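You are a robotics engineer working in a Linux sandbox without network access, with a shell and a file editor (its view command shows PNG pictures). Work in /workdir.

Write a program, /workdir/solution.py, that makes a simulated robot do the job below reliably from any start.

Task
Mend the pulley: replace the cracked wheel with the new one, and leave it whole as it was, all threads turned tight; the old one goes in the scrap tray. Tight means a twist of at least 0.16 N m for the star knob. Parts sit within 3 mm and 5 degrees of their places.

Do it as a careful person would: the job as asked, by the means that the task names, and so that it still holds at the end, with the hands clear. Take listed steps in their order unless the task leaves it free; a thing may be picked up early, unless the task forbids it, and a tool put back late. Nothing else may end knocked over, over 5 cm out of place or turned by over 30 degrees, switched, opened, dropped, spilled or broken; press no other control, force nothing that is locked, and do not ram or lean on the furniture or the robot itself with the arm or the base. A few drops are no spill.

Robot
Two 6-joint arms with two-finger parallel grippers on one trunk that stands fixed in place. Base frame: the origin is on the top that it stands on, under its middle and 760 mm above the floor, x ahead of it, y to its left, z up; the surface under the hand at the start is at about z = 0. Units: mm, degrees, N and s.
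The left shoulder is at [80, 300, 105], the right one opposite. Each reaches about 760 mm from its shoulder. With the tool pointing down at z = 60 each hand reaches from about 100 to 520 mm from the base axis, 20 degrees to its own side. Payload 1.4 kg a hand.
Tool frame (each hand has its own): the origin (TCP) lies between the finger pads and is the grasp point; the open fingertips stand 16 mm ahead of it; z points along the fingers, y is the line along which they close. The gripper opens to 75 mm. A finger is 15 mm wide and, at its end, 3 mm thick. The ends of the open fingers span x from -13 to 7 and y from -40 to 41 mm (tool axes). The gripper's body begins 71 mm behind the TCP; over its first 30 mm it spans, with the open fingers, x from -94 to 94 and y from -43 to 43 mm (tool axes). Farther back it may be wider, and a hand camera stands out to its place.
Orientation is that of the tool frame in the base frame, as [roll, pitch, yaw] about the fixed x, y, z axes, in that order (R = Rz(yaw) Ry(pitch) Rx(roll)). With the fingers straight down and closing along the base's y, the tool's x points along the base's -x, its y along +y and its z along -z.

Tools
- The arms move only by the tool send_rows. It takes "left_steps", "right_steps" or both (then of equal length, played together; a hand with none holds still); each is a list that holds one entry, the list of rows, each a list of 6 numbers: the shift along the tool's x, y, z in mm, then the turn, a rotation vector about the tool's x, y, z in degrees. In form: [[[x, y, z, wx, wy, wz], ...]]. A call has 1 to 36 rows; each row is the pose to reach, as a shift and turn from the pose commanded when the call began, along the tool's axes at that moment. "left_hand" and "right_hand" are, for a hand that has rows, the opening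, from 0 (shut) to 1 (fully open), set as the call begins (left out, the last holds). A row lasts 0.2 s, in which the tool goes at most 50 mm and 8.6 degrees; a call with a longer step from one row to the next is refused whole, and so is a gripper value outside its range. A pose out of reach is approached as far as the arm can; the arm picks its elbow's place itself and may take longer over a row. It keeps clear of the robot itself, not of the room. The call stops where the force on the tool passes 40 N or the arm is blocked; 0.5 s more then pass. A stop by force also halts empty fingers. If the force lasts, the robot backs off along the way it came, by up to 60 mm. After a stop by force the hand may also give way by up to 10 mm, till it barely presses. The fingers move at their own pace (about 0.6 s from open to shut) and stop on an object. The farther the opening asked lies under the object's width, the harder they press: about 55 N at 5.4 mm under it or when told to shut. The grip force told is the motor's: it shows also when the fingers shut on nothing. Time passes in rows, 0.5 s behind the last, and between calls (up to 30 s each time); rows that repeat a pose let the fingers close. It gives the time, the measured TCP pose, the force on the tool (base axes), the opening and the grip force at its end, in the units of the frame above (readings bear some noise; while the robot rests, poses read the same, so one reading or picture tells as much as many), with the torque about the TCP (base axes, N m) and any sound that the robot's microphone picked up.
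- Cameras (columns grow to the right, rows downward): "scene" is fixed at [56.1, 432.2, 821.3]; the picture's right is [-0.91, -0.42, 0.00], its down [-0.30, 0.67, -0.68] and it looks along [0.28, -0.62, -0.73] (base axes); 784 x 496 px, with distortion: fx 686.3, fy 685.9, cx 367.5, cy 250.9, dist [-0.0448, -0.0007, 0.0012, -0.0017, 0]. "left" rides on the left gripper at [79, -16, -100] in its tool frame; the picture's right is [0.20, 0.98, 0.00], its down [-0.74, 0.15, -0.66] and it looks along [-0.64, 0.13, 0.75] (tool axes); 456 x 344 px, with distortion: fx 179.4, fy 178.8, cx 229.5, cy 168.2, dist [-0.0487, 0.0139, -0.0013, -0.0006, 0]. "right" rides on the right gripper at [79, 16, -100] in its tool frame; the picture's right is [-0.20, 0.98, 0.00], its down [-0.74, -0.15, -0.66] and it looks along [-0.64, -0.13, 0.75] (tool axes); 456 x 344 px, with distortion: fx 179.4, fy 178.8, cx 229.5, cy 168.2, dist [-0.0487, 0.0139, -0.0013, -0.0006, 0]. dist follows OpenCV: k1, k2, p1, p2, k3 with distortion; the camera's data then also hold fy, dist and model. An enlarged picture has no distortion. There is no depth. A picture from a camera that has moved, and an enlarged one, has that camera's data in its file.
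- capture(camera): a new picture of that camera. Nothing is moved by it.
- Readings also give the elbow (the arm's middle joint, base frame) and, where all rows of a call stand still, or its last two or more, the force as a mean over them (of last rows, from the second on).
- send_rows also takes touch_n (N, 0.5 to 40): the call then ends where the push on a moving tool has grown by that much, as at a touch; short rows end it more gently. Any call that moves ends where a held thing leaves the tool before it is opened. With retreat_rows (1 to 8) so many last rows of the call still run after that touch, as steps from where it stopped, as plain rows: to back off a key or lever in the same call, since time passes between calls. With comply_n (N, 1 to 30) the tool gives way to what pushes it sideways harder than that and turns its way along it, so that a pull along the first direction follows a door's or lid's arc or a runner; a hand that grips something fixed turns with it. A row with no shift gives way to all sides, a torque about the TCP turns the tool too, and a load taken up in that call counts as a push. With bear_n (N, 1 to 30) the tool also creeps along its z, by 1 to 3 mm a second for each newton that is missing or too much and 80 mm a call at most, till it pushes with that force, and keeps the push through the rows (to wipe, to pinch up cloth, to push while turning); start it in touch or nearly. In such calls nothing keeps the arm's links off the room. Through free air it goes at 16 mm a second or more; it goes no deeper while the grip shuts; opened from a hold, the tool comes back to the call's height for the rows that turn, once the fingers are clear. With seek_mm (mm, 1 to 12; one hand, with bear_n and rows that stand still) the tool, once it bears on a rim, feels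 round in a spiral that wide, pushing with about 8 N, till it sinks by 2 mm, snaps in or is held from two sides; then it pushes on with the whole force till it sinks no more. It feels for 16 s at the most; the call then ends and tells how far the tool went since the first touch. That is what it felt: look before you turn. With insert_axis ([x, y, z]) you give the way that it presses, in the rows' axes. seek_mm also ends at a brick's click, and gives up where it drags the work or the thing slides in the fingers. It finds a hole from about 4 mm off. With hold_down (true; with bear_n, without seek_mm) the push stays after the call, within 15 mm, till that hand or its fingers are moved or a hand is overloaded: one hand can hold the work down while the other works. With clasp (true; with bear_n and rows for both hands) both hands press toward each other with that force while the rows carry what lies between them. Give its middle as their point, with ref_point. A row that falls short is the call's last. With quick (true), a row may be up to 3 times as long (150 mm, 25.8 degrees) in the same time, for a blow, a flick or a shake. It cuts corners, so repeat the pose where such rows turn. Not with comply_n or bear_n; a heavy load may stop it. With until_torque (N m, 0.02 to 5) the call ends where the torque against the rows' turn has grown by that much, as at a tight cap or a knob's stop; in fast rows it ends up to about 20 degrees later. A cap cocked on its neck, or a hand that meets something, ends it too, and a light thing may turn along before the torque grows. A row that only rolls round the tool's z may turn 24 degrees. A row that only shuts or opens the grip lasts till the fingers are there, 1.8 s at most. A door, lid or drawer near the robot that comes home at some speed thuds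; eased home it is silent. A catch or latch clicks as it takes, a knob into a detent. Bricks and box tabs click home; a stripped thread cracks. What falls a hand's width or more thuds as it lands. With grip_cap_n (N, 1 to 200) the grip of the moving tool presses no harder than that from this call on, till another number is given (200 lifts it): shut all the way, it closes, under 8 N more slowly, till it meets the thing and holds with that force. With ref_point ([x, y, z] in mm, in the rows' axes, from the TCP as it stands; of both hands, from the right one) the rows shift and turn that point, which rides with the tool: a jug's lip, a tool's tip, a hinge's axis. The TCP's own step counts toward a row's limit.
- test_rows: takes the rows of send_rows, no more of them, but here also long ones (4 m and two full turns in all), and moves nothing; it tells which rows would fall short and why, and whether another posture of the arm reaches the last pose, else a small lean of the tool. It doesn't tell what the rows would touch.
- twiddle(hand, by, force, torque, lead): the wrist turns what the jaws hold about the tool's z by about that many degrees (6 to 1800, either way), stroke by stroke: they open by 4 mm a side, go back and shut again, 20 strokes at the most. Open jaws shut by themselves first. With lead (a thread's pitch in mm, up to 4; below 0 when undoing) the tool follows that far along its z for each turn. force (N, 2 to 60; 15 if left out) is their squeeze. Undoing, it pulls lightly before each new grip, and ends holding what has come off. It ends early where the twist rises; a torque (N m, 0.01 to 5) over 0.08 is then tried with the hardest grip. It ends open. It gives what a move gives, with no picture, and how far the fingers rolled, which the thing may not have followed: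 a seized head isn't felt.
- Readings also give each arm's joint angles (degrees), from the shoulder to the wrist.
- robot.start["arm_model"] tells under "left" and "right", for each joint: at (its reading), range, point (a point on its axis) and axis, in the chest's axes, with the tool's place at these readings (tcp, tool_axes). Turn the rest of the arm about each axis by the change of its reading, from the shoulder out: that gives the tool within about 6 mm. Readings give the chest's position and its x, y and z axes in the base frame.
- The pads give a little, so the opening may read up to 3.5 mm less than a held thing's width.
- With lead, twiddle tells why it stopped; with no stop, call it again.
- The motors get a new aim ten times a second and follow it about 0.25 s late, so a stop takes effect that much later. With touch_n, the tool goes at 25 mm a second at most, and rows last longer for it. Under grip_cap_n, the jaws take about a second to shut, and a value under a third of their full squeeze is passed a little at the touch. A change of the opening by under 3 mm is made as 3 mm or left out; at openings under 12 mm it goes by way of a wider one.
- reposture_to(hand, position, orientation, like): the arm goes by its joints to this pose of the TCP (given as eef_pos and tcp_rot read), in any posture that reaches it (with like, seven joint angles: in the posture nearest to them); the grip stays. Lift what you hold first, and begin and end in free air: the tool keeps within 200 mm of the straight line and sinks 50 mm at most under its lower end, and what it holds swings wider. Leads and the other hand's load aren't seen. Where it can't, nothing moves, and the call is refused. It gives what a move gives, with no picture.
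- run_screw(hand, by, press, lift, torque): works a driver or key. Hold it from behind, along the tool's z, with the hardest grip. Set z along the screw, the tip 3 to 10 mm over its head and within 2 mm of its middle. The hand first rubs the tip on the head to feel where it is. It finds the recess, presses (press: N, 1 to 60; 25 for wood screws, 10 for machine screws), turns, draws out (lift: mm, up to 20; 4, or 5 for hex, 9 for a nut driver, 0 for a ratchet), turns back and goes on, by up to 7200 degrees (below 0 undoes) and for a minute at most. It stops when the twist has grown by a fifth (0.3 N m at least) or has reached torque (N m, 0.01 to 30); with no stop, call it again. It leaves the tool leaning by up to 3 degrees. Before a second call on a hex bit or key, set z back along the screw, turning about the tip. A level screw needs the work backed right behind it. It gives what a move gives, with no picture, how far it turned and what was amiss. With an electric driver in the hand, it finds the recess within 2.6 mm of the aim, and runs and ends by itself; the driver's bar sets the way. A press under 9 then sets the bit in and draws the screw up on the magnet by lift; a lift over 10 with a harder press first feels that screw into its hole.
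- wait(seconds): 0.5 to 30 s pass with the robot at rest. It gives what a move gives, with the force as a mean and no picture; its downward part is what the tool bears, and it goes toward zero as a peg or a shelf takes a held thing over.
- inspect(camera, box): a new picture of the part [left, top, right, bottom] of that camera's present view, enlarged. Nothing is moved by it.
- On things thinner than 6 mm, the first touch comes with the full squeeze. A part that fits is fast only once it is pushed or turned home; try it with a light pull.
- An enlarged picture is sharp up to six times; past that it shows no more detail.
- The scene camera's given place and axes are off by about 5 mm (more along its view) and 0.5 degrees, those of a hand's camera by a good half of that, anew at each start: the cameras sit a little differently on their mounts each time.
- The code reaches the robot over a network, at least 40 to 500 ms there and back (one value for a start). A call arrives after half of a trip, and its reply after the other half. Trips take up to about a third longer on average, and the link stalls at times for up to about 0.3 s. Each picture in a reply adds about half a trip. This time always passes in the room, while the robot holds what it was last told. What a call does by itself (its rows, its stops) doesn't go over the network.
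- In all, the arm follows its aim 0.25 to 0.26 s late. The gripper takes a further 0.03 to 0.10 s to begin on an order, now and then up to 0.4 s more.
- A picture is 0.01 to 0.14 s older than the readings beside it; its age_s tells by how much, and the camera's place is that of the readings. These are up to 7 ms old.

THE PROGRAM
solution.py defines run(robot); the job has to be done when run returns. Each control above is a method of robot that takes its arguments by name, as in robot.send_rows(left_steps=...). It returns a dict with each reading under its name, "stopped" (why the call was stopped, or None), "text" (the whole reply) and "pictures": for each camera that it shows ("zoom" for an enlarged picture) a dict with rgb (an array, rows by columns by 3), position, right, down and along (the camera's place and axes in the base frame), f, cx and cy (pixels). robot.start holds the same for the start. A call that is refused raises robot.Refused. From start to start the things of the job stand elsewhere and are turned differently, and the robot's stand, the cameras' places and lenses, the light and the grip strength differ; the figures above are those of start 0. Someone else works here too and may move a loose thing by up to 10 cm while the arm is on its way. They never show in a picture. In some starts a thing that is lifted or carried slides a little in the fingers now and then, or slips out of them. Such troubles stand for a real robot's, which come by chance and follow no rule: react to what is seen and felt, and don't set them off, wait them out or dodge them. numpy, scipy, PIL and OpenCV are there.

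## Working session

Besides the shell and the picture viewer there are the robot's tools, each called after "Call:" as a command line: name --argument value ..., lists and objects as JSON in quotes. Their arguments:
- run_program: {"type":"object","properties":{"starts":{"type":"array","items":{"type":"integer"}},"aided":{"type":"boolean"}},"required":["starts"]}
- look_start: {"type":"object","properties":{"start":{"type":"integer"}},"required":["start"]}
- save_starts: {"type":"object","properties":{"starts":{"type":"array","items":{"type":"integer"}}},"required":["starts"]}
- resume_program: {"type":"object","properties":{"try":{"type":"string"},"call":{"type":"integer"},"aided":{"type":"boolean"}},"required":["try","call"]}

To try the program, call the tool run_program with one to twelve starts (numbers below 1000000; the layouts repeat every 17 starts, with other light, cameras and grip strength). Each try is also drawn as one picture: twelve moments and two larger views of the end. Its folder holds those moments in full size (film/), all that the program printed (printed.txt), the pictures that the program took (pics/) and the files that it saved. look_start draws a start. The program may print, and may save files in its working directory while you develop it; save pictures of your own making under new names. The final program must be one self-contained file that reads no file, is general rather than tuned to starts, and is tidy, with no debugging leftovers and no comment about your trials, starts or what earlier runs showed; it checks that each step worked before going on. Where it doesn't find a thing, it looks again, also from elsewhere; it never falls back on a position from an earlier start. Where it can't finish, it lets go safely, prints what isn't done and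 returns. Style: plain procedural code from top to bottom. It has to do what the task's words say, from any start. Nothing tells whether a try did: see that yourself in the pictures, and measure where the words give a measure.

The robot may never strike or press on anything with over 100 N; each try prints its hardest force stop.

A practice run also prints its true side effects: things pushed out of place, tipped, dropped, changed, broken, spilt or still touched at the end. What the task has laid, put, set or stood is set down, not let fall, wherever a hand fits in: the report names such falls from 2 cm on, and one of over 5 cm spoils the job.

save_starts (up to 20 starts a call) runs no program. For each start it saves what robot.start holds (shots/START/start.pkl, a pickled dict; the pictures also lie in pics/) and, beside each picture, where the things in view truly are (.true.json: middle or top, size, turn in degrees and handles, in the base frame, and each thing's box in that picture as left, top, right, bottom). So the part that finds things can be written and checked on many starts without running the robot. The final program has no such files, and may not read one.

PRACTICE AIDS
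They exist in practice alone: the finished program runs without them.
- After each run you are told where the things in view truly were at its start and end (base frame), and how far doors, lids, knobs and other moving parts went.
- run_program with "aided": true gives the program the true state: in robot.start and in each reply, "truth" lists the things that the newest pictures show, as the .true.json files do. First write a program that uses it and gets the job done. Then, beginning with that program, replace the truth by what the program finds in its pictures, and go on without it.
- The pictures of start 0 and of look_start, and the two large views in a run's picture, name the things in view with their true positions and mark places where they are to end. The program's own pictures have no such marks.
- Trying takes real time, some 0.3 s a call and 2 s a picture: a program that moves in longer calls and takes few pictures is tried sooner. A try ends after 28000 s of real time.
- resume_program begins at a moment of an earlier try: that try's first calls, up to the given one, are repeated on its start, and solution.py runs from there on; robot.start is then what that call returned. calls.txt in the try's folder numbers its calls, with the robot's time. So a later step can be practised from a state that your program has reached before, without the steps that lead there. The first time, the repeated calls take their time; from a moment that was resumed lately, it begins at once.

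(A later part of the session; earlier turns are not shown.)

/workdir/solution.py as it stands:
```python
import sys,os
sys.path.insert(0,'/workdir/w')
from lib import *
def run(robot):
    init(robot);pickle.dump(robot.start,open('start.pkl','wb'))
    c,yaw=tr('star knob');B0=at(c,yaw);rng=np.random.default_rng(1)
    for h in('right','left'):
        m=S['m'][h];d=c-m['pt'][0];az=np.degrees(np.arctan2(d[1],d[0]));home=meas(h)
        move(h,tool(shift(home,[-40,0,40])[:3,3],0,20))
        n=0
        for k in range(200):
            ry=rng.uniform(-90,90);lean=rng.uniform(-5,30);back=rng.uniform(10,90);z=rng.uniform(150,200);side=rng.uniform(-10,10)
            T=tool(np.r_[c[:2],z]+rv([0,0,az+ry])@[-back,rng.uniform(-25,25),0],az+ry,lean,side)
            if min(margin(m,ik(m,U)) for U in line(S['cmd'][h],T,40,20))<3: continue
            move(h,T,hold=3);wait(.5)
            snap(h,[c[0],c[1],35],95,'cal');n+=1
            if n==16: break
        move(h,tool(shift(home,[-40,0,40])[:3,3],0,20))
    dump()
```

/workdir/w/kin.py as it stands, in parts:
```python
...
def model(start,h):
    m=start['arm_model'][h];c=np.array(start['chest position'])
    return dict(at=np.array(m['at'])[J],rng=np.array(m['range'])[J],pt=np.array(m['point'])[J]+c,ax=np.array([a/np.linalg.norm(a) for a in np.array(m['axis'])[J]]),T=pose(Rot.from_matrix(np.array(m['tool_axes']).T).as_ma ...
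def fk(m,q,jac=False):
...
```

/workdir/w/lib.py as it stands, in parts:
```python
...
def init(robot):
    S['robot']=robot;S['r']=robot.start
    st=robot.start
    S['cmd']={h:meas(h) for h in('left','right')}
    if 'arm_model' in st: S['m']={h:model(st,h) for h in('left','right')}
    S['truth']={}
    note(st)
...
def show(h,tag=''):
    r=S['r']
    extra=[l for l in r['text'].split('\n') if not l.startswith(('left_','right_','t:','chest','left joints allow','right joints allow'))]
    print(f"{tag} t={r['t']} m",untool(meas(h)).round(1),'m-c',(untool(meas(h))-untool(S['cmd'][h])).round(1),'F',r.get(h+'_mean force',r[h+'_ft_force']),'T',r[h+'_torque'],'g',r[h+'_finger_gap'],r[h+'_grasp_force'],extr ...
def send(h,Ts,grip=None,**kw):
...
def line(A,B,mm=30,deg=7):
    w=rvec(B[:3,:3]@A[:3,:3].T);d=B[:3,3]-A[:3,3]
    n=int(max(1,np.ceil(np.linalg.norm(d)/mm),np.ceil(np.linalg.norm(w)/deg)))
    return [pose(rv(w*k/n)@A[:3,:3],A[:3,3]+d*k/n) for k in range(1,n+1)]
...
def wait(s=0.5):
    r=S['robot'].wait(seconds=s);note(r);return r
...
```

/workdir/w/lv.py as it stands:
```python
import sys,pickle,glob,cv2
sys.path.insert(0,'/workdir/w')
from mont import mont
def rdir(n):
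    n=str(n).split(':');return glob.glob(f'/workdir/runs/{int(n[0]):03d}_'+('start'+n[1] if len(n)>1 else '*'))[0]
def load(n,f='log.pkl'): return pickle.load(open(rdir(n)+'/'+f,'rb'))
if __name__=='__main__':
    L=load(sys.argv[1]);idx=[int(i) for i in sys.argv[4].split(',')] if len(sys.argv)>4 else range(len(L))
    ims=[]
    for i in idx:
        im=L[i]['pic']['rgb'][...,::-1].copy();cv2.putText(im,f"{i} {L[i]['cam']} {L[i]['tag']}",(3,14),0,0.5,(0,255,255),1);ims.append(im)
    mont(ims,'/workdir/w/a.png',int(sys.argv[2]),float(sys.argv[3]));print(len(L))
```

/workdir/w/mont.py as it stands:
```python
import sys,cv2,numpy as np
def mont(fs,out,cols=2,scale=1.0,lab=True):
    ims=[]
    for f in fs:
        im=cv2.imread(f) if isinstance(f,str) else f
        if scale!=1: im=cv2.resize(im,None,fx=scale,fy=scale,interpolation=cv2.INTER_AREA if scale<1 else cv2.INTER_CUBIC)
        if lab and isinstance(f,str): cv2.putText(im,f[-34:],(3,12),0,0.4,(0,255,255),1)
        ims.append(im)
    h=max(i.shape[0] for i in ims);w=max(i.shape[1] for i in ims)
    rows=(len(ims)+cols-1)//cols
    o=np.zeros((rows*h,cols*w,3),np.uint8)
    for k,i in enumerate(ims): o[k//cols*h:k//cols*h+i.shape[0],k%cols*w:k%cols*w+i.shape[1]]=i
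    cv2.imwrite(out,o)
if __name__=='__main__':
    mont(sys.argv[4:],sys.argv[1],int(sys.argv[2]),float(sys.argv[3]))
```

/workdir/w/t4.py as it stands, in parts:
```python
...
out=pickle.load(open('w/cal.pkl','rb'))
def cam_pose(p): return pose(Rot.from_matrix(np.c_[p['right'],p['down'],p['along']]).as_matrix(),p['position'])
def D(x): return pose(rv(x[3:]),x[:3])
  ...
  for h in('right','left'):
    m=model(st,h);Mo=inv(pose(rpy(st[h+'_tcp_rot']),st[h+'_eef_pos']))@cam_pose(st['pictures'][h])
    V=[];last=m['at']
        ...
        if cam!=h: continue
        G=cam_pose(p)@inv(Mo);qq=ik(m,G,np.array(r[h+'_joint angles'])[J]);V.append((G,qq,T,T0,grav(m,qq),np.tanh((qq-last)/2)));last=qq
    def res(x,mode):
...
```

```bash
cd /workdir; mkdir -p src; cat > src/a_geo.py <<'E'
import cv2
import numpy as np
from scipy.optimize import least_squares
from scipy.spatial.transform import Rotation

inv = np.linalg.inv
norm = np.linalg.norm


# ---------------------------------------------------------------- poses (mm, degrees)

def turn(v):
    """Rotation matrix of a rotation vector."""
    return cv2.Rodrigues(np.radians(np.asarray(v, float)))[0]


def turn_of(R):
    """Rotation vector of a rotation matrix."""
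    return np.degrees(Rotation.from_matrix(R[:3, :3]).as_rotvec())


def pose(R, p):
    T = np.eye(4)
    T[:3, :3], T[:3, 3] = R, p
    return T


def level(p, yaw=0.0):
    return pose(turn([0, 0, yaw]), p)


def apply(T, points):
    return np.asarray(points, float) @ T[:3, :3].T + T[:3, 3]


def raised(T, dz):
    return level([0, 0, dz]) @ T


def nudged(T, x, centre):
    """T turned by x[3:] about centre and shifted by x[:3], in base axes."""
    R = turn(x[3:])
    return pose(R @ T[:3, :3], centre + x[:3] + R @ (T[:3, 3] - centre))


def change(A, B, point=(0, 0, 0)):
    """Shift of a point and turn that lead from pose A to pose B, in base axes."""
    return np.r_[apply(B, point) - apply(A, point), turn_of(B[:3, :3] @ A[:3, :3].T)]


def yaw_of(T):
    return np.degrees(np.arctan2(T[1, 0], T[0, 0]))


def tilt_of(T):
    return np.degrees(np.arccos(np.clip(T[2, 2], -1, 1)))


def wrap(angle, period=360):
    return (angle + period / 2) % period - period / 2


def tool_at(p, yaw, lean):
    """Tool pose with the fingers pointing down, leaning forward about their closing line."""
    return pose(turn([0, 0, yaw]) @ turn([0, -lean, 0]) @ np.diag([-1.0, 1, -1]), p)


def between(A, B, mm, degrees):
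    """Evenly spaced poses from A (left out) to B."""
    d = change(A, B)
    n = int(max(1, np.ceil(norm(d[:3]) / mm), np.ceil(norm(d[3:]) / degrees)))
    return [nudged(A, d * k / n, A[:3, 3]) for k in range(1, n + 1)]


E
cat > src/b_shapes.py <<'E'
# ---------------------------------------------------------------- shapes
# A shape holds edges (points with tangents), upright rods (whose outline depends on
# the view) and convex solids (which hide edges).

def circle(r, x=0, y=0, n=120):
    a = np.arange(n) * 2 * np.pi / n
    return np.c_[x + r * np.cos(a), y + r * np.sin(a)]


def oblong(w, h, x=0, y=0, r=0):
    corners = np.array([[1, 1], [-1, 1], [-1, -1], [1, -1]]) * [w / 2 - r, h / 2 - r] + [x, y]
    if not r:
        return corners
    arcs = circle(r, n=24)[np.arange(25) % 24]
    return np.vstack([arcs[6 * k:6 * k + 7] + c for k, c in enumerate(corners)])


def star(r, depth):
    return circle(1) * (r + depth * np.cos(np.arange(120) * np.pi / 10))[:, None]


def rim(line, z, step=3.0):
    ring = np.vstack([line, line[:1]])
    s = np.r_[0, np.cumsum(norm(np.diff(ring, axis=0), axis=1))]
    n = max(20, int(s[-1] / step))
    t = (np.arange(n) + 0.5) * s[-1] / n
    before, at, after = (np.c_[np.interp(t + d, s, ring[:, 0]), np.interp(t + d, s, ring[:, 1]), np.full(n, z)]
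                         for d in (-0.3, 0, 0.3))
    return {'edges': [np.c_[at, (after - before) / norm(after - before, axis=1)[:, None]]]}


def solid(line, z0, z1):
    side = np.roll(line, -1, 0) - line
    n = np.c_[side[:, 1], -side[:, 0]] / norm(side, axis=1)[:, None]
    planes = np.vstack([np.c_[n, np.zeros(len(n)), (n * line).sum(1)], [0, 0, 1, z1], [0, 0, -1, -z0]])
    return {'solids': [planes - [0, 0, 0, 0.3]]}


def shape(*pieces):
    return {key: [x for piece in pieces for x in piece.get(key, [])] for key in ('edges', 'rods', 'solids')}


def slab(line, z0, z1, step=3.0):
    return shape(rim(line, z0, step), rim(line, z1, step), solid(line, z0, z1))


def rod(r, z0, z1, x=0, y=0, rims=(), step=3.0):
    return shape({'rods': [(x, y, r, z0, z1, step)]}, solid(circle(r, x, y, 24), z0, z1),
                 *[rim(circle(r, x, y), z, step) for z in rims])


def lifted(form, dz):
    return {'edges': [e + [0, 0, dz, 0, 0, 0] for e in form['edges']],
            'rods': [(x, y, r, z0 + dz, z1 + dz, step) for x, y, r, z0, z1, step in form['rods']],
            'solids': [P + np.outer(P[:, 2], [0, 0, 0, dz]) for P in form['solids']]}


def bulk(form):
    return shape({'solids': form['solids']})


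E
cat > src/c_parts.py <<'E'
BLOCK = shape(slab(oblong(152, 100, r=12), 2.5, 11.7), rim(oblong(50.4, 11.3, 0, -41.7), 11.7, 2),
              rod(21.4, 2.5, 11.7, 0, 68, [11.5]), rim(circle(11, 0, 68), 12),
              rod(6.5, 12, 72, 58, 0, [12]), rod(6.5, 12, 72, -58, 0, [12]))
COVER = shape(slab(oblong(140, 36), 0, 8), rim(circle(5, 58), 8), rim(circle(5, -58), 8))
WHEEL = shape(rim(circle(44), 7), rim(circle(44.2), 31), solid(circle(44, n=24), 7, 28.5), rim(circle(34.2), 28.7),
              rod(15, 28, 44), rim(circle(14.3), 44))
SPACER = rod(12, 0, 12, rims=[0, 12], step=1.5)
KNOB = shape(rod(10, 0, 14, rims=[0], step=1.5), rim(star(20.5, 2.5), 14, 1.5), rim(star(20.5, 2.5), 26, 1.5),
             solid(circle(19, n=12), 14, 27))


E
cat > src/d_fit.py <<'E'
# ---------------------------------------------------------------- fitting shapes to pictures

def project(pic, points):
    d = np.asarray(points, float) - pic['position']
    z = np.maximum(d @ pic['along'], 1e-3)
    return np.stack([pic['cx'] + pic['f'] * (d @ pic['right']) / z, pic['cy'] + pic['f'] * (d @ pic['down']) / z], -1)


def hidden(solids, eye, points):
    out = np.zeros(len(points), bool)
    for P in solids:
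        b = (eye - points) @ P[:, :3].T
        t = (P[:, 3] - points @ P[:, :3].T) / np.where(np.abs(b) < 1e-9, 1e-9, b)
        out |= np.where(b < 0, t, 0).max(1).clip(0) < np.where(b >= 0, t, 1).min(1).clip(None, 1)
    return out


def outline(pic, form, T, others=()):
    """The edges of a shape at pose T that the picture should show; others are (shape, pose) pairs."""
    eye = apply(inv(T), pic['position'])
    edges = list(form['edges'])
    for x, y, r, z0, z1, step in form['rods']:
        d = eye[:2] - [x, y]
        if norm(d) > r:
            heights = np.outer(np.arange(z0 + 1, z1 - 0.5, step), [0, 0, 1, 0, 0, 0])
            for a in np.arctan2(d[1], d[0]) + np.array([1, -1]) * np.arccos(r / norm(d)):
                edges.append(heights + [x + r * np.cos(a), y + r * np.sin(a), 0, 0, 0, 1])
    E = np.vstack(edges)
    X = apply(T, E[:, :3])
    uv, (h, w) = project(pic, X), pic['rgb'].shape[:2]
    E = E[(uv > 3).all(1) & (uv < [w - 4, h - 4]).all(1) & ((X - pic['position']) @ pic['along'] > 20)]
    for other, U in [(form, T), *others]:
        E = E[~hidden(other['solids'], apply(inv(U), pic['position']), apply(inv(U) @ T, E[:, :3]))]
    return E


def normals(pic, T, E):
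    X = apply(T, E[:, :3])
    uv = project(pic, X)
    t = project(pic, X + 0.1 * E[:, 3:] @ T[:3, :3].T) - uv
    return X, uv, np.c_[t[:, 1], -t[:, 0]] / (norm(t, axis=1)[:, None] + 1e-12)


def contrast(d):
    grey = d.mean(-1, keepdims=True)
    return np.sqrt(grey[..., 0] ** 2 + 3 * ((d - grey) ** 2).sum(-1))


def smooth(pic):
    if 'smooth' not in pic:
        pic['smooth'] = cv2.GaussianBlur(pic['rgb'].astype(np.float32), (0, 0), 0.7)
    return pic['smooth']


def crossings(pic, uv, n, reach):
    """Offsets and strengths (0 to 1) of the picture's edges along each normal."""
    s = np.arange(-reach - 1, reach + 1.1, 0.5)
    v = 0
    for k in (-2, 0, 2):
        at = (uv[:, None] + k * n[:, None, ::-1] * [-1, 1] + s[:, None] * n[:, None]).astype(np.float32)
        v = v + cv2.remap(smooth(pic), at[..., 0], at[..., 1], cv2.INTER_LINEAR, borderMode=cv2.BORDER_REPLICATE) / 3
    g = contrast(v[:, 4:] - v[:, :-4])
    a, b, c = g[:, :-2], g[:, 1:-1], g[:, 2:]
    strength = np.minimum(b / (v[:, 3:-3].mean(2) + 25) / 0.3, 1)
    peak = (b >= a) & (b > c) & (strength > 0.11)
    return peak * (s[3:-3] + 0.25 * (a - c) / np.minimum(a - 2 * b + c, -1e-9)), peak * strength


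def refine(pics, form, T, prior, sigma, pivot, others=(), reaches=(14, 10, 7, 5, 3, 2, 2)):
    """Pose that lays the shape's edges on the pictures', and the share of them that is found."""
    weight = np.diag(1 / np.square(np.asarray(sigma, float)))
    for reach in reaches:
        seen = []
        for pic in pics:
            E = outline(pic, form, T, others)
            if len(E) >= 8:
                _, uv, n = normals(pic, T, E)
                offset, strength = crossings(pic, uv, n, reach + 2)
                seen.append((pic, E, n, (uv * n).sum(1)[:, None] + offset, strength))
        if not seen:
            return T, 0.0
        spread = max(0.7, 0.4 * reach)
        for _ in range(4):
            centre = apply(T, pivot)
            H, b, found = weight.copy(), weight @ change(T, prior, pivot), []
            for pic, E, n, at, strength in seen:
                X = apply(T, E[:, :3])
                d = at - (project(pic, X) * n).sum(1)[:, None]
                p = strength * np.exp(-0.5 * (d / spread) ** 2)
                best = np.arange(len(p)), p.argmax(1)
                w = 0.3 * p[best] / (p[best] + 0.15) / spread ** 2
                ray = X - pic['position']
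                z = (ray @ pic['along'])[:, None]
                across = n[:, :1] * pic['right'] + n[:, 1:] * pic['down']
                G = pic['f'] / z * (across - (across * ray).sum(1)[:, None] / z * pic['along'])
                A = np.c_[G, np.radians(np.cross(X - centre, G))]
                H += A.T @ (A * w[:, None])
                b += A.T @ (w * d[best])
                found.append(((np.abs(d) < 1.3) & (strength > 0.15)).any(1))
            T = nudged(T, np.linalg.solve(H, b), centre)
    return T, np.concatenate(found).mean()


def slide(pic, form, T, pivot, span, turns=(0,), others=(), top=4):
    """The best few poses among shifts across the view (span in mm) and turns about the shape's z."""
    centre = apply(T, pivot)
    mm = max(20, (centre - pic['position']) @ pic['along']) / pic['f']
    k = min(1, 0.55 * mm)
    tone = cv2.resize(np.log(smooth(pic) + 25), None, fx=k, fy=k, interpolation=cv2.INTER_AREA)
    tone = cv2.GaussianBlur(tone, (0, 0), 0.7)
    gx, gy = cv2.Sobel(tone, -1, 1, 0, scale=0.25), cv2.Sobel(tone, -1, 0, 1, scale=0.25)
    R = int(span * k / mm) + 1
    sizes = [contrast(gx * np.cos(a) + gy * np.sin(a)).astype(np.float32) for a in np.arange(12) * np.pi / 12]
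    maps = [np.pad(cv2.GaussianBlur(np.maximum(g - 1.5 * sizes[i - 6], 0) / (g + 0.15), (0, 0), 0.8), R + 1)
            for i, g in enumerate(sizes)]
    ranked = []
    for angle in turns:
        U = nudged(T, np.r_[0, 0, 0, T[:3, 2] * angle], centre)
        E = outline(pic, form, U, others)
        if len(E) < 10:
            continue
        _, uv, n = normals(pic, U, E)
        score = np.zeros((2 * R + 1, 2 * R + 1), np.float32)
        ways = np.rint(np.arctan2(n[:, 1], n[:, 0]) * 12 / np.pi).astype(int) % 12
        for (u, v), way in zip(np.rint((uv + 0.5) * k + 0.5).astype(int), ways):
            score += maps[way][v:v + 2 * R + 1, u:u + 2 * R + 1]
        rows, cols = np.nonzero(score >= cv2.dilate(score, np.ones((5, 5))))
        for i in np.argsort(-score[rows, cols])[:top]:
            shift = ((cols[i] - R) * pic['right'] + (rows[i] - R) * pic['down']) * mm / k
            ranked.append((score[rows[i], cols[i]] / len(E), level(shift) @ U))
    return [U for _, U in sorted(ranked, key=lambda r: -r[0])[:top]]


def fit(pic, form, guess, sigma, pivot, span, turns=(0,), others=()):
    """Best pose of a shape near a guess, and the share of its edges that is found."""
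    starts = [guess] + slide(pic, form, guess, pivot, span, turns, others)
    return max((refine([pic], form, T, guess, sigma, pivot, others) for T in starts), key=lambda r: r[1])


E
cat > src/e_arm.py <<'E'
# ---------------------------------------------------------------- arms
# Poses are true ones unless they are called "read": the two differ by the joints' zero
# errors, which calibrate() finds together with the hand cameras' mounts.

ARM = {}        # hand -> kinematics, calibration and commanded pose
NOW = {}        # the robot and its newest readings
JOINTS = [0, 1, 3, 4, 5, 6]


def read_pose(hand):
    return pose(Rotation.from_euler('xyz', NOW[hand + '_tcp_rot'], degrees=True).as_matrix(), NOW[hand + '_eef_pos'])


def read_joints(hand):
    return np.array(NOW[hand + '_joint angles'], float)[JOINTS]


def camera_pose(pic):
    return pose(Rotation.from_matrix(np.c_[pic['right'], pic['down'], pic['along']]).as_matrix(), pic['position'])


def seen_from(pic, C):
    return dict(pic, position=C[:3, 3], right=C[:3, 0], down=C[:3, 1], along=C[:3, 2])


def set_up(robot):
    NOW.update(robot.start, robot=robot)
    chest = pose(np.array(NOW['chest axes']).T, NOW['chest position'])
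    for hand, model in robot.start['arm_model'].items():
        axes = np.array(model['axis'])[JOINTS] @ chest[:3, :3].T
        mount = inv(read_pose(hand)) @ camera_pose(robot.start['pictures'][hand])
        ARM[hand] = {
            'at': np.array(model['at'])[JOINTS], 'range': np.array(model['range'])[JOINTS],
            'points': apply(chest, np.array(model['point'])[JOINTS]), 'axes': axes / norm(axes, axis=1)[:, None],
            'tool': chest @ pose(Rotation.from_matrix(np.array(model['tool_axes']).T).as_matrix(), model['tcp']),
            'read mount': mount, 'mount': mount, 'zero': np.zeros(6), 'command': read_pose(hand)}


def forward(hand, q, jacobian=False):
    arm, T, axes, points = ARM[hand], np.eye(4), [], []
    for axis, point, angle in zip(arm['axes'], arm['points'], q - arm['at']):
        axes.append(T[:3, :3] @ axis)
        points.append(apply(T, point))
        R = turn(axis * angle)
        T = T @ pose(R, point - R @ point)
    T = T @ arm['tool']
    if not jacobian:
        return T
    return T, np.vstack([np.radians(np.cross(axes, T[:3, 3] - np.array(points))).T, np.array(axes).T])


def bearing(hand, p):
    """Direction from the arm's foot to a point."""
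    d = np.asarray(p)[:2] - ARM[hand]['points'][0][:2]
    return np.degrees(np.arctan2(d[1], d[0]))


def solve(hand, T):
    """Joint angles for a pose, or None."""
    arm = ARM[hand]
    q, way = arm['at'].copy(), bearing(hand, T[:3, 3])
    q[0] = way * arm['axes'][0][2]
    q[5] = wrap(np.degrees(np.arctan2(-T[0, 1], T[1, 1])) - way) * arm['axes'][5][2]
    for _ in range(15):
        F, J = forward(hand, q, True)
        error = change(F, T)
        if np.abs(error).max() < 0.02:
            return q
        step = np.linalg.solve(J.T @ J + 1e-3 * np.eye(6), J.T @ error)
        q += step * min(1, 20 / np.abs(step).max())
    return None


def slack(hand, *poses):
    """Degrees left to the nearest joint limit, over all the poses."""
    low, high = ARM[hand]['range'].T + [[0] * 6, [0] * 6]
    least = 180
    for T in poses:
        q = solve(hand, T)
        if q is None:
            return -90
        least = min(least, (q - low).min(), (high - q).min(), q[2] - 20)
    return least


def correction(hand, q, zero):
    return forward(hand, q + zero) @ inv(forward(hand, q))


def tool_pose(hand):
    return correction(hand, read_joints(hand), ARM[hand]['zero']) @ read_pose(hand)


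def as_read(hand, T):
    q = solve(hand, T)
    if q is None:
        return inv(correction(hand, read_joints(hand), ARM[hand]['zero'])) @ T
    return forward(hand, q - ARM[hand]['zero'])


def aimed(hand):
    """The pose that the hand was last told to go to."""
    return correction(hand, read_joints(hand), ARM[hand]['zero']) @ ARM[hand]['command']


def send(hand, poses, gap=None, **options):
    """Play poses as rows; gap is the opening in mm. Returns why the hand stopped, or None."""
    if gap is not None:
        options[hand + '_hand'] = float(np.clip(gap / 75, 0, 1))
    for first in range(0, len(poses), 36):
        reads = [as_read(hand, T) for T in poses[first:first + 36]]
        steps = [inv(ARM[hand]['command']) @ T for T in reads]
        options[hand + '_steps'] = [[np.r_[D[:3, 3], turn_of(D)].tolist() for D in steps]]
        NOW.update(NOW['robot'].send_rows(**options))
        if NOW['stopped']:
            ARM[hand]['command'] = read_pose(hand)
            return NOW['stopped']
        ARM[hand]['command'] = reads[-1]
    return None


def move(hand, *poses, mm=25, degrees=6, rest=2, **options):
    """Go through the poses in straight lines, so many mm and degrees a row."""
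    rows = [aimed(hand)]
    for T in poses:
        rows += between(rows[-1], T, mm, degrees)
    return send(hand, rows[1:] + rows[-1:] * rest, **options)


def settle(hand, T, within=0.5, tries=4):
    """Take out what joint friction leaves between the hand and a pose in free air."""
    for _ in range(tries):
        error = change(tool_pose(hand), T)
        if norm(error[:2]) < within and abs(error[2]) < 2 * within and np.abs(error[3:]).max() < 0.6:
            break
        aim = aimed(hand)
        move(hand, nudged(aim, 0.85 * error, aim[:3, 3]))


def grip(hand, gap, force=200):
    send(hand, [aimed(hand)] * 5, gap=gap, grip_cap_n=force)
    return NOW[hand + '_finger_gap']


def pause(seconds=0.5):
    NOW.update(NOW['robot'].wait(seconds=seconds))


def picture(camera, point, radius):
    """An enlarged picture of what lies within radius of a point."""
    view = NOW['robot'].start['pictures'][camera]
    if camera in ARM:
        view = seen_from(view, tool_pose(camera) @ ARM[camera]['mount'])
    size = np.array(view['rgb'].shape[1::-1], float)
    middle = np.array([view['cx'], view['cy']])
    depth = max(30, (point - view['position']) @ view['along'])
    half = size * np.clip(view['f'] * radius / depth / size[1], 1 / 12, 0.5)
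    centre = project(view, point) - middle
    centre *= 1 + view['dist'][0] * min(2, (norm(centre) / view['f']) ** 2)
    centre = np.clip(middle + centre, half, size - half)
    box = np.rint(np.r_[centre - half, centre + half]).astype(int).tolist()
    pic = NOW['robot'].inspect(camera=camera, box=box)['pictures']['zoom']
    if camera not in ARM:
        return pic
    arm, q = ARM[camera], read_joints(camera)
    read = camera_pose(pic) @ inv(arm['read mount'])
    tool = correction(camera, q, arm['zero']) @ read
    return dict(seen_from(pic, tool @ arm['mount']), hand=camera, joints=q, read=read, tool=tool)


def calibrate(views, block):
    """Joint zeros and camera mounts from (picture, block pose in it) pairs; returns the block's pose."""
    hands = sorted({pic['hand'] for pic, _ in views})
    sigma = np.r_[np.tile([2.0] * 6 + [3.0] * 3 + [0.35] * 3, len(hands)), 50, 50, 50]
    relative = [inv(camera_pose(pic)) @ T for pic, T in views]

    def unpack(x):
        arms = {h: (p[:6], pose(turn(p[9:]), p[6:9]) @ ARM[h]['read mount'])
                for h, p in zip(hands, x[:-3].reshape(-1, 12))}
        return arms, level([block[0, 3] + x[-3], block[1, 3] + x[-2], 0], yaw_of(block) + x[-1])

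    def misfit(x):
        arms, B = unpack(x)
        out = [x / sigma]
        for (pic, _), T in zip(views, relative):
            zero, mount = arms[pic['hand']]
            seen = correction(pic['hand'], pic['joints'], zero) @ pic['read'] @ mount @ T
            out.append(change(B, seen, [0, 0, 60]) / [0.6, 0.6, 0.6, 0.2, 0.2, 0.2])
        return np.concatenate(out)

    arms, B = unpack(least_squares(misfit, np.zeros(len(sigma)), loss='soft_l1', f_scale=2, x_scale=sigma,
                                   max_nfev=15).x)
    for hand, (zero, mount) in arms.items():
        ARM[hand].update(zero=zero, mount=mount)
    return B


E
cat > w/dev.py <<'E'
"""dev hooks: exec'd after the core"""
import pickle,time
np.set_printoptions(precision=1,suppress=True,linewidth=200)
LOG=[];TRUTH={};DEV={'tag':''}
def untool(T):
    y,l,s=Rotation.from_matrix(T[:3,:3]@np.diag([-1.,1,-1])).as_euler('ZYX',degrees=True)
    return np.r_[T[:3,3],y,-l,s]
def show(h,tag=''):
    extra=[l for l in NOW['text'].split('\n') if not l.startswith(('left_','right_','t:','chest','left joints allow','right joints allow'))]
    print(f"{tag} t={NOW['t']}",untool(tool_pose(h)),'err',change(aimed(h),tool_pose(h)),'F',NOW[h+'_ft_force'],'T',NOW[h+'_torque'],'g',NOW[h+'_finger_gap'],NOW[h+'_grasp_force'],extra or '')
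def truths(*names):
    print('   truth',[(n,*TRUTH[n]['centre'],TRUTH[n]['yaw'],TRUTH[n]['tilt']) for n in names if n in TRUTH])
def note(r):
    for t in r.get('truth',[]):
        if 'centre' in t: TRUTH[t['name']]=t
class Spy:
    def __init__(s,robot): s.r=robot;s.start=robot.start;s.Refused=robot.Refused;note(robot.start)
    def __getattr__(s,n):
        def f(**kw):
            r=getattr(s.r,n)(**kw);note(r)
            if n=='send_rows' and ('out of reach' in r['text'] or 'sound' in r['text'] or 'heard' in r['text']):
                print('   !!',r['t'],[l[:150] for l in r['text'].split('\n') if not l.startswith(('left_','right_','t:','chest','left joints allow','right joints allow'))])
            return r
        return f
_picture=picture
def picture(camera,point,radius):
    p=_picture(camera,np.asarray(point,float),radius);p['id']=len(LOG)
    LOG.append(dict(pic=p,cam=camera,tag=DEV['tag'],fits=[],truth=dict(TRUTH),now={k:v for k,v in NOW.items() if k not in('robot','pictures','truth','arm_model')}));return p
def dump():
    for l in LOG: l['pic'].pop('smooth',None)
    pickle.dump(LOG,open('log.pkl','wb'));pickle.dump(ARM,open('arm.pkl','wb'))
def true_pose(n):
    t=TRUTH[n];return level([t['centre'][0],t['centre'][1],t['foot_top_z'][0]],t['yaw'])
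E
cat > w/mk.sh <<'E'
#!/bin/bash
# mk.sh experiment.py : core + dev hooks + experiment
cd /workdir; cat src/[a-y]_*.py w/dev.py "$@" > solution.py; cat src/[a-y]_*.py > w/core.py
E
chmod +x w/mk.sh
cat > w/e1.py <<'E'
WHOLE=shape(BLOCK,lifted(COVER,72),lifted(WHEEL,16),bulk(lifted(KNOB,81)))
FREE=[10,10,10,4,4,4]
def survey(B):
    views=[]
    for h in('right','left'):
        home=tool_pose(h);park=tool_at(home[:3,3]+[-40,0,40],0,20);move(h,park);way=bearing(h,B[:3,3])
        for ry,lean,back,z in [(0,20,90,180),(-50,25,60,160),(-80,10,30,150),(-30,0,60,150),(30,30,20,160),(60,0,50,150),(80,15,30,150),(0,12,10,150)]:
            for pull in range(0,120,15):
                p=np.r_[B[:2,3],z]-turn([0,0,way+ry])@[back,0,0]-turn([0,0,way])@[pull,0,0]
                T=tool_at(p,way+ry,lean)
                if slack(h,T)>4: break
            move(h,T);pause()
            pic=picture(h,apply(B,[0,0,35]),95);U,q=fit(pic,WHOLE,B,FREE,[0,0,50],30,(-4,0,4));print(h,pull,round(q,2),change(B,U,[0,0,50]))
            if q>.5: views.append((pic,U))
        move(h,park)
    t=time.time();B=calibrate(views,B);print('cal',time.time()-t,B[:3,3],yaw_of(B),[(ARM[h]['zero'],change(ARM[h]['read mount'],ARM[h]['mount'])) for h in ARM])
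    return B
def look_knob(h,K,B):
    pic=picture(h,apply(K,[0,0,14]),45);U,q=fit(pic,KNOB,K,[3,3,2,.3,.3,20],[0,0,20],6,range(-30,30,10))
    print('  knob',round(q,2),U[:3,3],round(yaw_of(U),1));return U
def run(robot):
    set_up(Spy(robot));B=true_pose('pulley cover');B[2,3]=0
    try:
        B=survey(B);h='left';way=bearing(h,B[:3,3])
        move('right',tool_at([B[0,3]+20,B[1,3]-170,110],85,20))
        K=B@level([0,0,81],30)
        move(h,tool_at(K[:3,3]+[0,0,60],way,15));pause()
        K=look_knob(h,K,B)
        y0=way-60+wrap(yaw_of(K)-(way-60),60)
        at=lambda a,dz=0:tool_at(K[:3,3]+[0,0,22+dz],y0+a,15)
        print('slack',slack(h,at(0),at(120)))
        move(h,at(0,35),gap=62);move(h,at(0),mm=8)
        for k in range(33):
            settle(h,at(0),.8,2)
            g=grip(h,0,25)
            if k<2: show(h,'grip')
            send(h,[at(a,a/240) for a in range(8,121,8)]+[at(120,.5)]*2)
            if k<2 or k%3==2: show(h,f'turned {k}')
            grip(h,60);K=raised(K,.5)
            move(h,at(0),degrees=8)
            if k%3==2 or k<2:
                K=look_knob(h,K,B);y0+=wrap(yaw_of(K)-y0,60)
                if k>15: picture('right',K[:3,3],35)
                truths('star knob','pulley cover')
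    finally: dump()
E
w/mk.sh w/e1.py
```

```text
(no output)
```

Call:
run_program --starts '[0]' --aided true

```text
start 0: the program crashed; ended at 142 s after 75 calls; force stops 0; side effects: pulley knob is still touched; picture: runs/006_start0/film.png
truly, at the start (base frame, mm): pulley block middle [299.0, -78.0, 48.0], turned -93.0 degrees; new wheel middle [399.0, 146.0, 26.0], turned -100.0 degrees; pulley cover middle [280.0, -77.0, 76.0], turned -93.0 degrees; star knob middle [280.0, -77.0, 95.0], turned -93.0 degrees; cracked wheel middle [280.0, -77.0, 38.0], turned -93.0 degrees; scrap tray top [378.0, -293.0, 4.0], turned -102.0 degrees; scrap tray middle [378.0, -293.0, 17.0], turned -102.0 degrees; tee shirt middle [486.0, 410.0, 22.0], its own corners (two of the hem, then the upper outer ends) [[741.0, 296.0, 3.0], [740.0, 459.0, 9.0], [396.0, 505.0, 35.0], [385.0, 303.0, 46.0]], the middle of its top edge [265.0, 414.0, 8.0], 34% lying open; left pulley parts tray middle [325.0, 158.0, 8.0], turned -100.0 degrees; table box left latch middle [287.0, -477.0, 119.0], turned to 148.0 degrees (shut 0.0, open 150.0); cable pulley leaflet middle [659.0, -129.0, 133.0], turned -91.0 degrees; shorts middle [489.0, 609.0, 10.0], its own corners (two of the hem, then the upper outer ends) [[227.0, 706.0, 2.0], [277.0, 475.0, 2.0], [742.0, 538.0, 14.0], [687.0, 736.0, 2.0]], the middle of its top edge [722.0, 620.0, 6.0], 49% lying open; storage box middle [290.0, -650.0, 80.0], turned -89.0 degrees; table box carry handle middle [537.0, -640.0, 18.0], turned to -0.0 degrees (shut 0.0, open 92.0); box lid middle [550.0, -640.0, 7.0], turned -92.0 degrees; sports vest middle [470.0, 707.0, 37.0], its own corners (two of the hem, then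 the upper outer ends) [[264.0, 747.0, 2.0], [693.0, 684.0, 9.0], [563.0, 715.0, 41.0], [338.0, 748.0, 40.0]], the middle of its top edge [446.0, 721.0, 72.0], 30% lying open
truly, at the end (base frame, mm): pulley block middle [299.0, -78.0, 48.0], turned -93.0 degrees; new wheel middle [399.0, 146.0, 26.0], turned -100.0 degrees; pulley cover middle [280.0, -77.0, 76.0], turned -93.0 degrees; star knob middle [280.0, -77.0, 96.0], turned 144.0 degrees; cracked wheel middle [280.0, -77.0, 38.0], turned -93.0 degrees; scrap tray top [378.0, -293.0, 4.0], turned -102.0 degrees; scrap tray middle [378.0, -293.0, 17.0], turned -102.0 degrees; table box left latch middle [287.0, -477.0, 119.0], turned to 148.0 degrees (shut 0.0, open 150.0); left pulley parts tray middle [325.0, 158.0, 8.0], turned -100.0 degrees; cable pulley leaflet middle [659.0, -129.0, 133.0], turned -91.0 degrees; storage box middle [290.0, -650.0, 80.0], turned -89.0 degrees
truly, parts that move: table box left latch turns from 0 (shut) to 150 (open) degrees: 148 at the start, 148 to 148 on the way, 148 at the end; table box carry handle turns from 0 (shut) to 92 (open) degrees: -0 at the start, -0 to -0 on the way, -0 at the end
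[ 0.  12.   7.8  2.3 -1.7 -1.4]
right 0 0.79 [ 3.8 14.1  8.8  2.4 -1.8 -1.1]
left 0 0.92 [-3.8 -5.3  8.4 -0.3 -1.9 -3.8]
left 0 0.81 [ 5.3 -1.1  5.4 -1.2 -2.9 -3.6]
left 90 0.8 [ 0.5 -7.2 10.3 -1.1 -1.9 -4.5]
left 75 0.87 [-7.3 -4.3  9.3 -0.4 -0.8 -4.4]
left 0 0.91 [-5.4 -5.3  7.5  0.5 -1.8 -3.4]
left 90 0.84 [-11.6 -14.9  10.5  -0.9  -0.5  -4.2]
left 90 0.87 [-12.4 -16.7   8.   -0.2  -0.4  -4.4]
left 0 0.9 [-1.5 -2.8  7.7 -0.6 -1.5 -3.9]
cal 1.9476001262664795 [273.2 -82.4   0. ] -93.73244338924911 [(array([ 0.4, -0.1,  1.2,  0.3, -0.5,  3.7]), array([-5.8,  2.1,  4. , -0.1, -0.3, -0.1])), (array([-0.6, -0.2,  1.9,  1.1,  0.5, -1.1]), array([ 3.7, -0.5, -0.7, -0.2,  0.1, -0. ]))]
  knob 0.62 [272.3 -82.1  82.6] -64.0
slack 11.01799262227577
grip t=110.1 [ 272.2  -82.5  105.3 -123.9   15.     0.2] err [-1.2  1.2 -1.3  0.5  0.1  0.4] F [2.3, -4.1, 2.8] T [0.1, 0.05, 0.06] g 42.2 26.6 
turned 0 t=114.3 [271.5 -82.8 105.1  -5.   14.9  -0. ] err [-0.7 -0.8  0.1 -0.   0.1 -1. ] F [-1.4, 3.7, 0.2] T [0.11, 0.1, -0.08] g 42.2 27.0 
  knob 0.58 [273.9 -80.1  82.2] -66.1
   truth [('star knob', 280.0, -77.0, 95.0, 25.0, 0), ('pulley cover', 280.0, -77.0, 76.0, -93.0, 0)]
grip t=126.2 [ 274.5  -80.7  104.2 -126.    15.     0.2] err [ 2.1  0.2 -2.9  0.4 -0.6  0.5] F [-1.3, 3.1, 0.1] T [-0.08, -0.25, 0.08] g 42.3 21.7 
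turned 1 t=130.3 [271.4 -81.8 104.2  -7.1  14.4  -0.5] err [-2.3 -1.9 -0.5 -0.5  0.6 -1.1] F [-3.0, 3.1, -0.4] T [0.16, 0.09, -0.05] g 42.3 21.2 
  knob 0.58 [273.5 -81.5  83.1] -68.2
   truth [('star knob', 280.0, -77.0, 96.0, 144.0, 0), ('pulley cover', 280.0, -77.0, 76.0, -93.0, 0)]
Traceback (most recent call last):
  File "solution.py", line 552, in run
    send(h,[at(a,a/240) for a in range(8,121,8)]+[at(120,.5)]*2)
    ~~~~^^^^^^^^^^^^^^^^^^^^^^^^^^^^^^^^^^^^^^^^^^^^^^^^^^^^^^^^
  File "solution.py", line 399, in send
    NOW.update(NOW['robot'].send_rows(**options))
               ~~~~~~~~~~~~~~~~~~~~~~^^^^^^^^^^^
  File "solution.py", line 502, in f
    r=getattr(s.r,n)(**kw);note(r)
Refused: row 1 steps farther than a row can; nothing moved
```

```bash
cd /workdir; python3 - <<'E'
s=open('src/e_arm.py').read()
a=s.index("    for first in range(0, len(poses), 36):");b=s.index("        steps = [inv")
s=s[:a]+'''    rows = [ARM[hand]['command']]
    for T in poses:
        rows += between(rows[-1], as_read(hand, T), 45, 8.4)
    for first in range(1, len(rows), 36):
        reads = rows[first:first + 36]
'''+s[b:]
open('src/e_arm.py','w').write(s)
E
sed -i "s/;print(h,pull,round(q,2),change(B,U,\[0,0,50\]))//" w/e1.py; w/mk.sh w/e1.py
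```

```text
(no output)
```

Call:
run_program --starts '[0]' --aided true

```text
start 0: the program ran to its end; ended at 586 s after 257 calls; force stops 1, the hardest at 40 N; side effects: none; picture: runs/007_start0/film.png
truly, at the start (base frame, mm): pulley block middle [299.0, -78.0, 48.0], turned -93.0 degrees; new wheel middle [399.0, 146.0, 26.0], turned -100.0 degrees; pulley cover middle [280.0, -77.0, 76.0], turned -93.0 degrees; star knob middle [280.0, -77.0, 95.0], turned -93.0 degrees; cracked wheel middle [280.0, -77.0, 38.0], turned -93.0 degrees; scrap tray top [378.0, -293.0, 4.0], turned -102.0 degrees; scrap tray middle [378.0, -293.0, 17.0], turned -102.0 degrees; tee shirt middle [486.0, 410.0, 22.0], its own corners (two of the hem, then the upper outer ends) [[741.0, 296.0, 3.0], [740.0, 459.0, 9.0], [396.0, 505.0, 35.0], [385.0, 303.0, 46.0]], the middle of its top edge [265.0, 414.0, 8.0], 34% lying open; left pulley parts tray middle [325.0, 158.0, 8.0], turned -100.0 degrees; table box left latch middle [287.0, -477.0, 119.0], turned to 148.0 degrees (shut 0.0, open 150.0); cable pulley leaflet middle [659.0, -129.0, 133.0], turned -91.0 degrees; shorts middle [489.0, 609.0, 10.0], its own corners (two of the hem, then the upper outer ends) [[227.0, 706.0, 2.0], [277.0, 475.0, 2.0], [742.0, 538.0, 14.0], [687.0, 736.0, 2.0]], the middle of its top edge [722.0, 620.0, 6.0], 49% lying open; storage box middle [290.0, -650.0, 80.0], turned -89.0 degrees; table box carry handle middle [537.0, -640.0, 18.0], turned to -0.0 degrees (shut 0.0, open 92.0); box lid middle [550.0, -640.0, 7.0], turned -92.0 degrees; sports vest middle [470.0, 707.0, 37.0], its own corners (two of the hem, then the upper outer ends) [[264.0, 747.0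, 2.0], [693.0, 684.0, 9.0], [563.0, 715.0, 41.0], [338.0, 748.0, 40.0]], the middle of its top edge [446.0, 721.0, 72.0], 30% lying open
truly, at the end (base frame, mm): pulley block middle [275.0, -85.0, 48.0], turned -116.0 degrees; new wheel middle [399.0, 146.0, 26.0], turned -100.0 degrees; brass spacer middle [257.0, -77.0, 66.0], turned -116.0 degrees; pulley cover middle [258.0, -78.0, 76.0], turned -116.0 degrees; star knob middle [496.0, -258.0, 17.0], turned 121.0 degrees; cracked wheel middle [257.0, -77.0, 38.0], turned -116.0 degrees; scrap tray top [378.0, -293.0, 4.0], turned -102.0 degrees; scrap tray middle [378.0, -293.0, 17.0], turned -102.0 degrees; table box left latch middle [287.0, -477.0, 119.0], turned to 148.0 degrees (shut 0.0, open 150.0); left pulley parts tray middle [325.0, 158.0, 8.0], turned -100.0 degrees; cable pulley leaflet middle [659.0, -129.0, 133.0], turned -91.0 degrees; storage box middle [290.0, -650.0, 80.0], turned -89.0 degrees
truly, parts that move: table box left latch turns from 0 (shut) to 150 (open) degrees: 148 at the start, 148 to 148 on the way, 148 at the end; table box carry handle turns from 0 (shut) to 92 (open) degrees: -0 at the start, -0 to -0 on the way, -0 at the end
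 -0.7] T [-0.06, 0.08, -0.07] g 42.2 21.0 
  knob 0.62 [274.4 -80.8  90.9] -85.2
   truth [('star knob', 279.0, -77.0, 103.0, -115.0, 0), ('pulley cover', 280.0, -77.0, 76.0, -93.0, 0)]
turned 20 t=403.2 [270.4 -80.6 114.6 -25.8  14.1  -0.6] err [-3.9 -0.1  0.2 -0.2  1.  -0.8] F [-1.8, 3.1, -1.7] T [-0.01, 0.01, 0.0] g 42.2 20.5 
  knob 0.63 [274.5 -81.1  91. ] -91.5
   truth [('star knob', 280.0, -77.0, 104.0, -121.0, 0), ('pulley cover', 280.0, -77.0, 76.0, -93.0, 0)]
   !! 440.0 ['left hand out of reach, approached as far as the arm can: row 1 (row 1: joint 4 at its end (1 is at the shoulder); short by 4.0 mm and 1.0 degrees)']
turned 23 t=446.0 [270.7 -80.1 112.4 -32.1  15.3  -0.6] err [-3.8  0.6 -1.9 -0.7  0.  -0.7] F [-0.6, 1.3, 0.6] T [-0.02, 0.0, -0.06] g 42.1 22.0 
  knob 0.64 [274.5 -81.1  91. ] -98.3
   truth [('star knob', 280.0, -77.0, 104.0, -128.0, 0), ('pulley cover', 280.0, -77.0, 76.0, -93.0, 0)]
   !! 483.9 ['left hand out of reach, approached as far as the arm can: row 1 (row 1: joint 4 at its end (1 is at the shoulder); short by 4.0 mm and 1.0 degrees)']
turned 26 t=489.8 [269.7 -79.9 105.5 -36.8  20.   -1.6] err [-5.   0.4 -8.2 -4.1 -3.3  1.2] F [-2.0, 1.1, 0.8] T [-0.02, -0.03, -0.02] g 42.0 21.8 
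  knob 0.59 [272.8 -80.4  90.9] -98.5
   truth [('star knob', 279.0, -77.0, 104.0, -128.0, 0), ('pulley cover', 280.0, -77.0, 76.0, -94.0, 0)]
   !! 498.5 ['left hand out of reach, approached as far as the arm can: row 1 (row 1: joint 4 at its end (1 is at the shoulder); short by 5.0 mm and 1.0 degrees)']
   !! 513.7 ['left hand out of reach, approached as far as the arm can: row 1 (row 1: joint 4 at its end (1 is at the shoulder); short by 7.0 mm and 1.0 degrees)']
   !! 528.9 ['left hand out of reach, approached as far as the arm can: row 1 (row 1: joint 4 at its end (1 is at the shoulder); short by 9.0 mm and 1.0 degrees)']
turned 29 t=536.0 [266.5 -77.6  97.9 -35.   27.2  -3.7] err [ -6.7   1.4 -14.9  -9.6  -8.2   2.7] F [0.0, -1.7, 7.6] T [0.05, -0.15, -0.05] g 40.4 23.4 
  knob 0.29 [268.7 -83.2  94.5] -90.9
   truth [('star knob', 255.0, -74.0, 103.0, -55.0, 0), ('pulley cover', 256.0, -75.0, 77.0, -116.0, 0)]
turned 32 t=579.5 [261.5 -78.3 113.3 -32.3  13.8  -0.5] err [-7.5  4.3 -4.5  0.1  1.3 -1.5] F [0.5, -1.9, 0.3] T [-0.02, 0.0, -0.03] g 0.3 0.1 ['stops so far: 1, the hardest at 40 N']
  knob 0.24 [270.9 -86.7  95.1] -120.3
   truth [('star knob', 496.0, -258.0, 17.0, 121.0, 51), ('pulley cover', 258.0, -78.0, 76.0, -116.0, 0)]
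```

```bash
cd /workdir; grep -v "truth" runs/007_start0/printed.txt | cut -c1-150 | sed -n 1,24p; cat > w/ov.py <<'E'
import sys;sys.path.insert(0,'/workdir/w')
from core import *
from lv import load
from mont import mont
np.set_printoptions(precision=2,suppress=True,linewidth=200)
def draw(pic,things,s=2,others=(),txt=''):
    im=cv2.resize(pic['rgb'][...,::-1],None,fx=s,fy=s,interpolation=cv2.INTER_CUBIC)
    for i,(m,T) in enumerate(things):
        E=outline(pic,m,T,[t for j,t in enumerate(things) if j!=i]+list(others))
        for u in project(pic,apply(T,E[:,:3])):
            cv2.circle(im,tuple(np.rint(((u+.5)*s-.5)*8).astype(int)),8,[(0,255,0),(255,0,255),(0,255,255),(255,255,0),(255,255,255)][i%5],-1,cv2.LINE_AA,3)
    cv2.putText(im,txt,(3,14),0,0.5,(0,255,255),1)
    return im
E
cat > w/t5.py <<'E'
from ov import *
L=load(7);print([(i,l['cam']) for i,l in enumerate(L)][16:])
ims=[]
for i in (16,20,25,26):
    p=L[i]['pic'];U,q=fit(p,KNOB,level([274,-81,82 if i<18 else 86 if i<22 else 91],0),[3,3,3,.3,.3,30],[0,0,20],8,range(-30,30,10));print(q,U[:3,3]);ims.append(draw(p,[(KNOB,U)],1.5))
mont(ims,'/workdir/w/a.png',2)
E
python3 w/t5.py
```

```text
cal 1.76786470413208 [273.2 -82.1   0. ] -93.66921069964675 [(array([ 0.3, -0.2,  1.4,  0.3, -0.5,  3.8]), array([-6. ,  2.1,  4.1, -0.1, -0.3, -0.1])
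  knob 0.57 [272.1 -82.4  82.6] -63.9
slack 10.996555146625923
grip t=109.0 [ 271.9  -82.9  105.7 -124.    15.1    0.2] err [-1.1  1.2 -1.   0.6  0.1  0.5] F [-0.4, 0.4, 0.1] T [0.04, 0.03, 0.0] g 42.3 21.1 
turned 0 t=113.3 [272.2 -82.7 105.7  -5.   15.    0.1] err [ 0.1 -0.3  0.6  0.1 -0.  -1.1] F [0.4, 1.2, 2.8] T [-0.06, 0.12, -0.09] g 42.2 27.1 
  knob 0.56 [273.5 -80.9  83.2] -66.3
grip t=122.7 [ 273.3  -81.1  105.8 -126.    14.8    0.1] err [ 1.4 -0.2 -0.2  0.1 -0.7  0.6] F [1.6, -3.3, 5.1] T [0.14, -0.02, 0.03] g 42.3 21.1 
turned 1 t=126.8 [272.9 -81.6 106.   -7.3  14.9  -0.4] err [-0.4 -0.7  0.3 -0.4  0.1 -1.1] F [-2.4, 2.3, 0.2] T [0.4, 0.02, -0.04] g 42.3 21.6 
  knob 0.57 [273.8 -81.2  83. ] -67.8
turned 2 t=142.9 [272.5 -81.8 106.5  -8.6  14.6  -0.4] err [-1.2 -0.8  1.  -0.4  0.4 -0.9] F [-3.1, 4.0, 0.0] T [0.01, 0.01, -0.07] g 42.3 21.0 
  knob 0.57 [274.2 -80.9  83.4] -68.7
turned 5 t=187.7 [271.  -81.6 105.6  -9.6  14.1  -0.5] err [-3.1 -1.  -1.2 -0.4  0.9 -1.1] F [-1.8, 4.4, -4.2] T [-0.06, 0.02, -0.05] g 42.3 21.0 
  knob 0.61 [273.9 -80.9  85. ] -70.7
turned 8 t=230.2 [270.  -81.7 105.5 -11.7  13.6  -0.2] err [-3.8 -1.2 -3.1 -0.   1.4 -1. ] F [-2.2, 3.4, -1.4] T [-0.03, 0.12, -0.11] g 42.2 20.9 
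  knob 0.61 [273.5 -80.9  86.6] -74.4
turned 11 t=273.8 [271.3 -80.7 110.  -15.4  14.4  -0.5] err [-2.1 -0.  -0.1 -0.3  0.6 -1.1] F [-2.1, 3.0, -1.6] T [-0.09, -0.07, -0.08] g 42.2 22.0 
  knob 0.63 [274.6 -80.8  88. ] -77.7
turned 14 t=316.1 [271.4 -81.1 109.3 -18.5  14.   -0.5] err [-3.2 -0.5 -2.1 -0.2  1.1 -1. ] F [-2.1, 2.4, 0.6] T [0.09, 0.05, -0.11] g 42.2 21.6 
  knob 0.63 [274.5 -80.8  89.6] -81.7
turned 17 t=358.3 [270.8 -80.8 113.1 -22.6  14.   -0.4] err [-3.7 -0.3  0.  -0.   1.1 -1.1] F [-0.8, 1.4, -0.7] T [-0.06, 0.08, -0.07] g 42.2 21.0 
  knob 0.62 [274.4 -80.8  90.9] -85.2
turned 20 t=403.2 [270.4 -80.6 114.6 -25.8  14.1  -0.6] err [-3.9 -0.1  0.2 -0.2  1.  -0.8] F [-1.8, 3.1, -1.7] T [-0.01, 0.01, 0.0] g 42.2 20.5 
  knob 0.63 [274.5 -81.1  91. ] -91.5
   !! 440.0 ['left hand out of reach, approached as far as the arm can: row 1 (row 1: joint 4 at its end (1 is at the shoulder); short by 4.0 mm and 1
[(16, 'left'), (17, 'left'), (18, 'left'), (19, 'left'), (20, 'left'), (21, 'left'), (22, 'left'), (23, 'left'), (24, 'left'), (25, 'right'), (26, 'left'), (27, 'right'), (28, 'left'), (29, 'right'), (30, 'left'), (31, 'right'), (32, 'left'), (33, 'right'), (34, 'left'), (35, 'right')]
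0.5746268656716418 [272.11 -82.37  82.69]
0.5655172413793104 [273.89 -80.77  85.03]
0.515527950310559 [269.13 -86.42  86.42]
0.6068965517241379 [274.49 -81.02  90.96]
```

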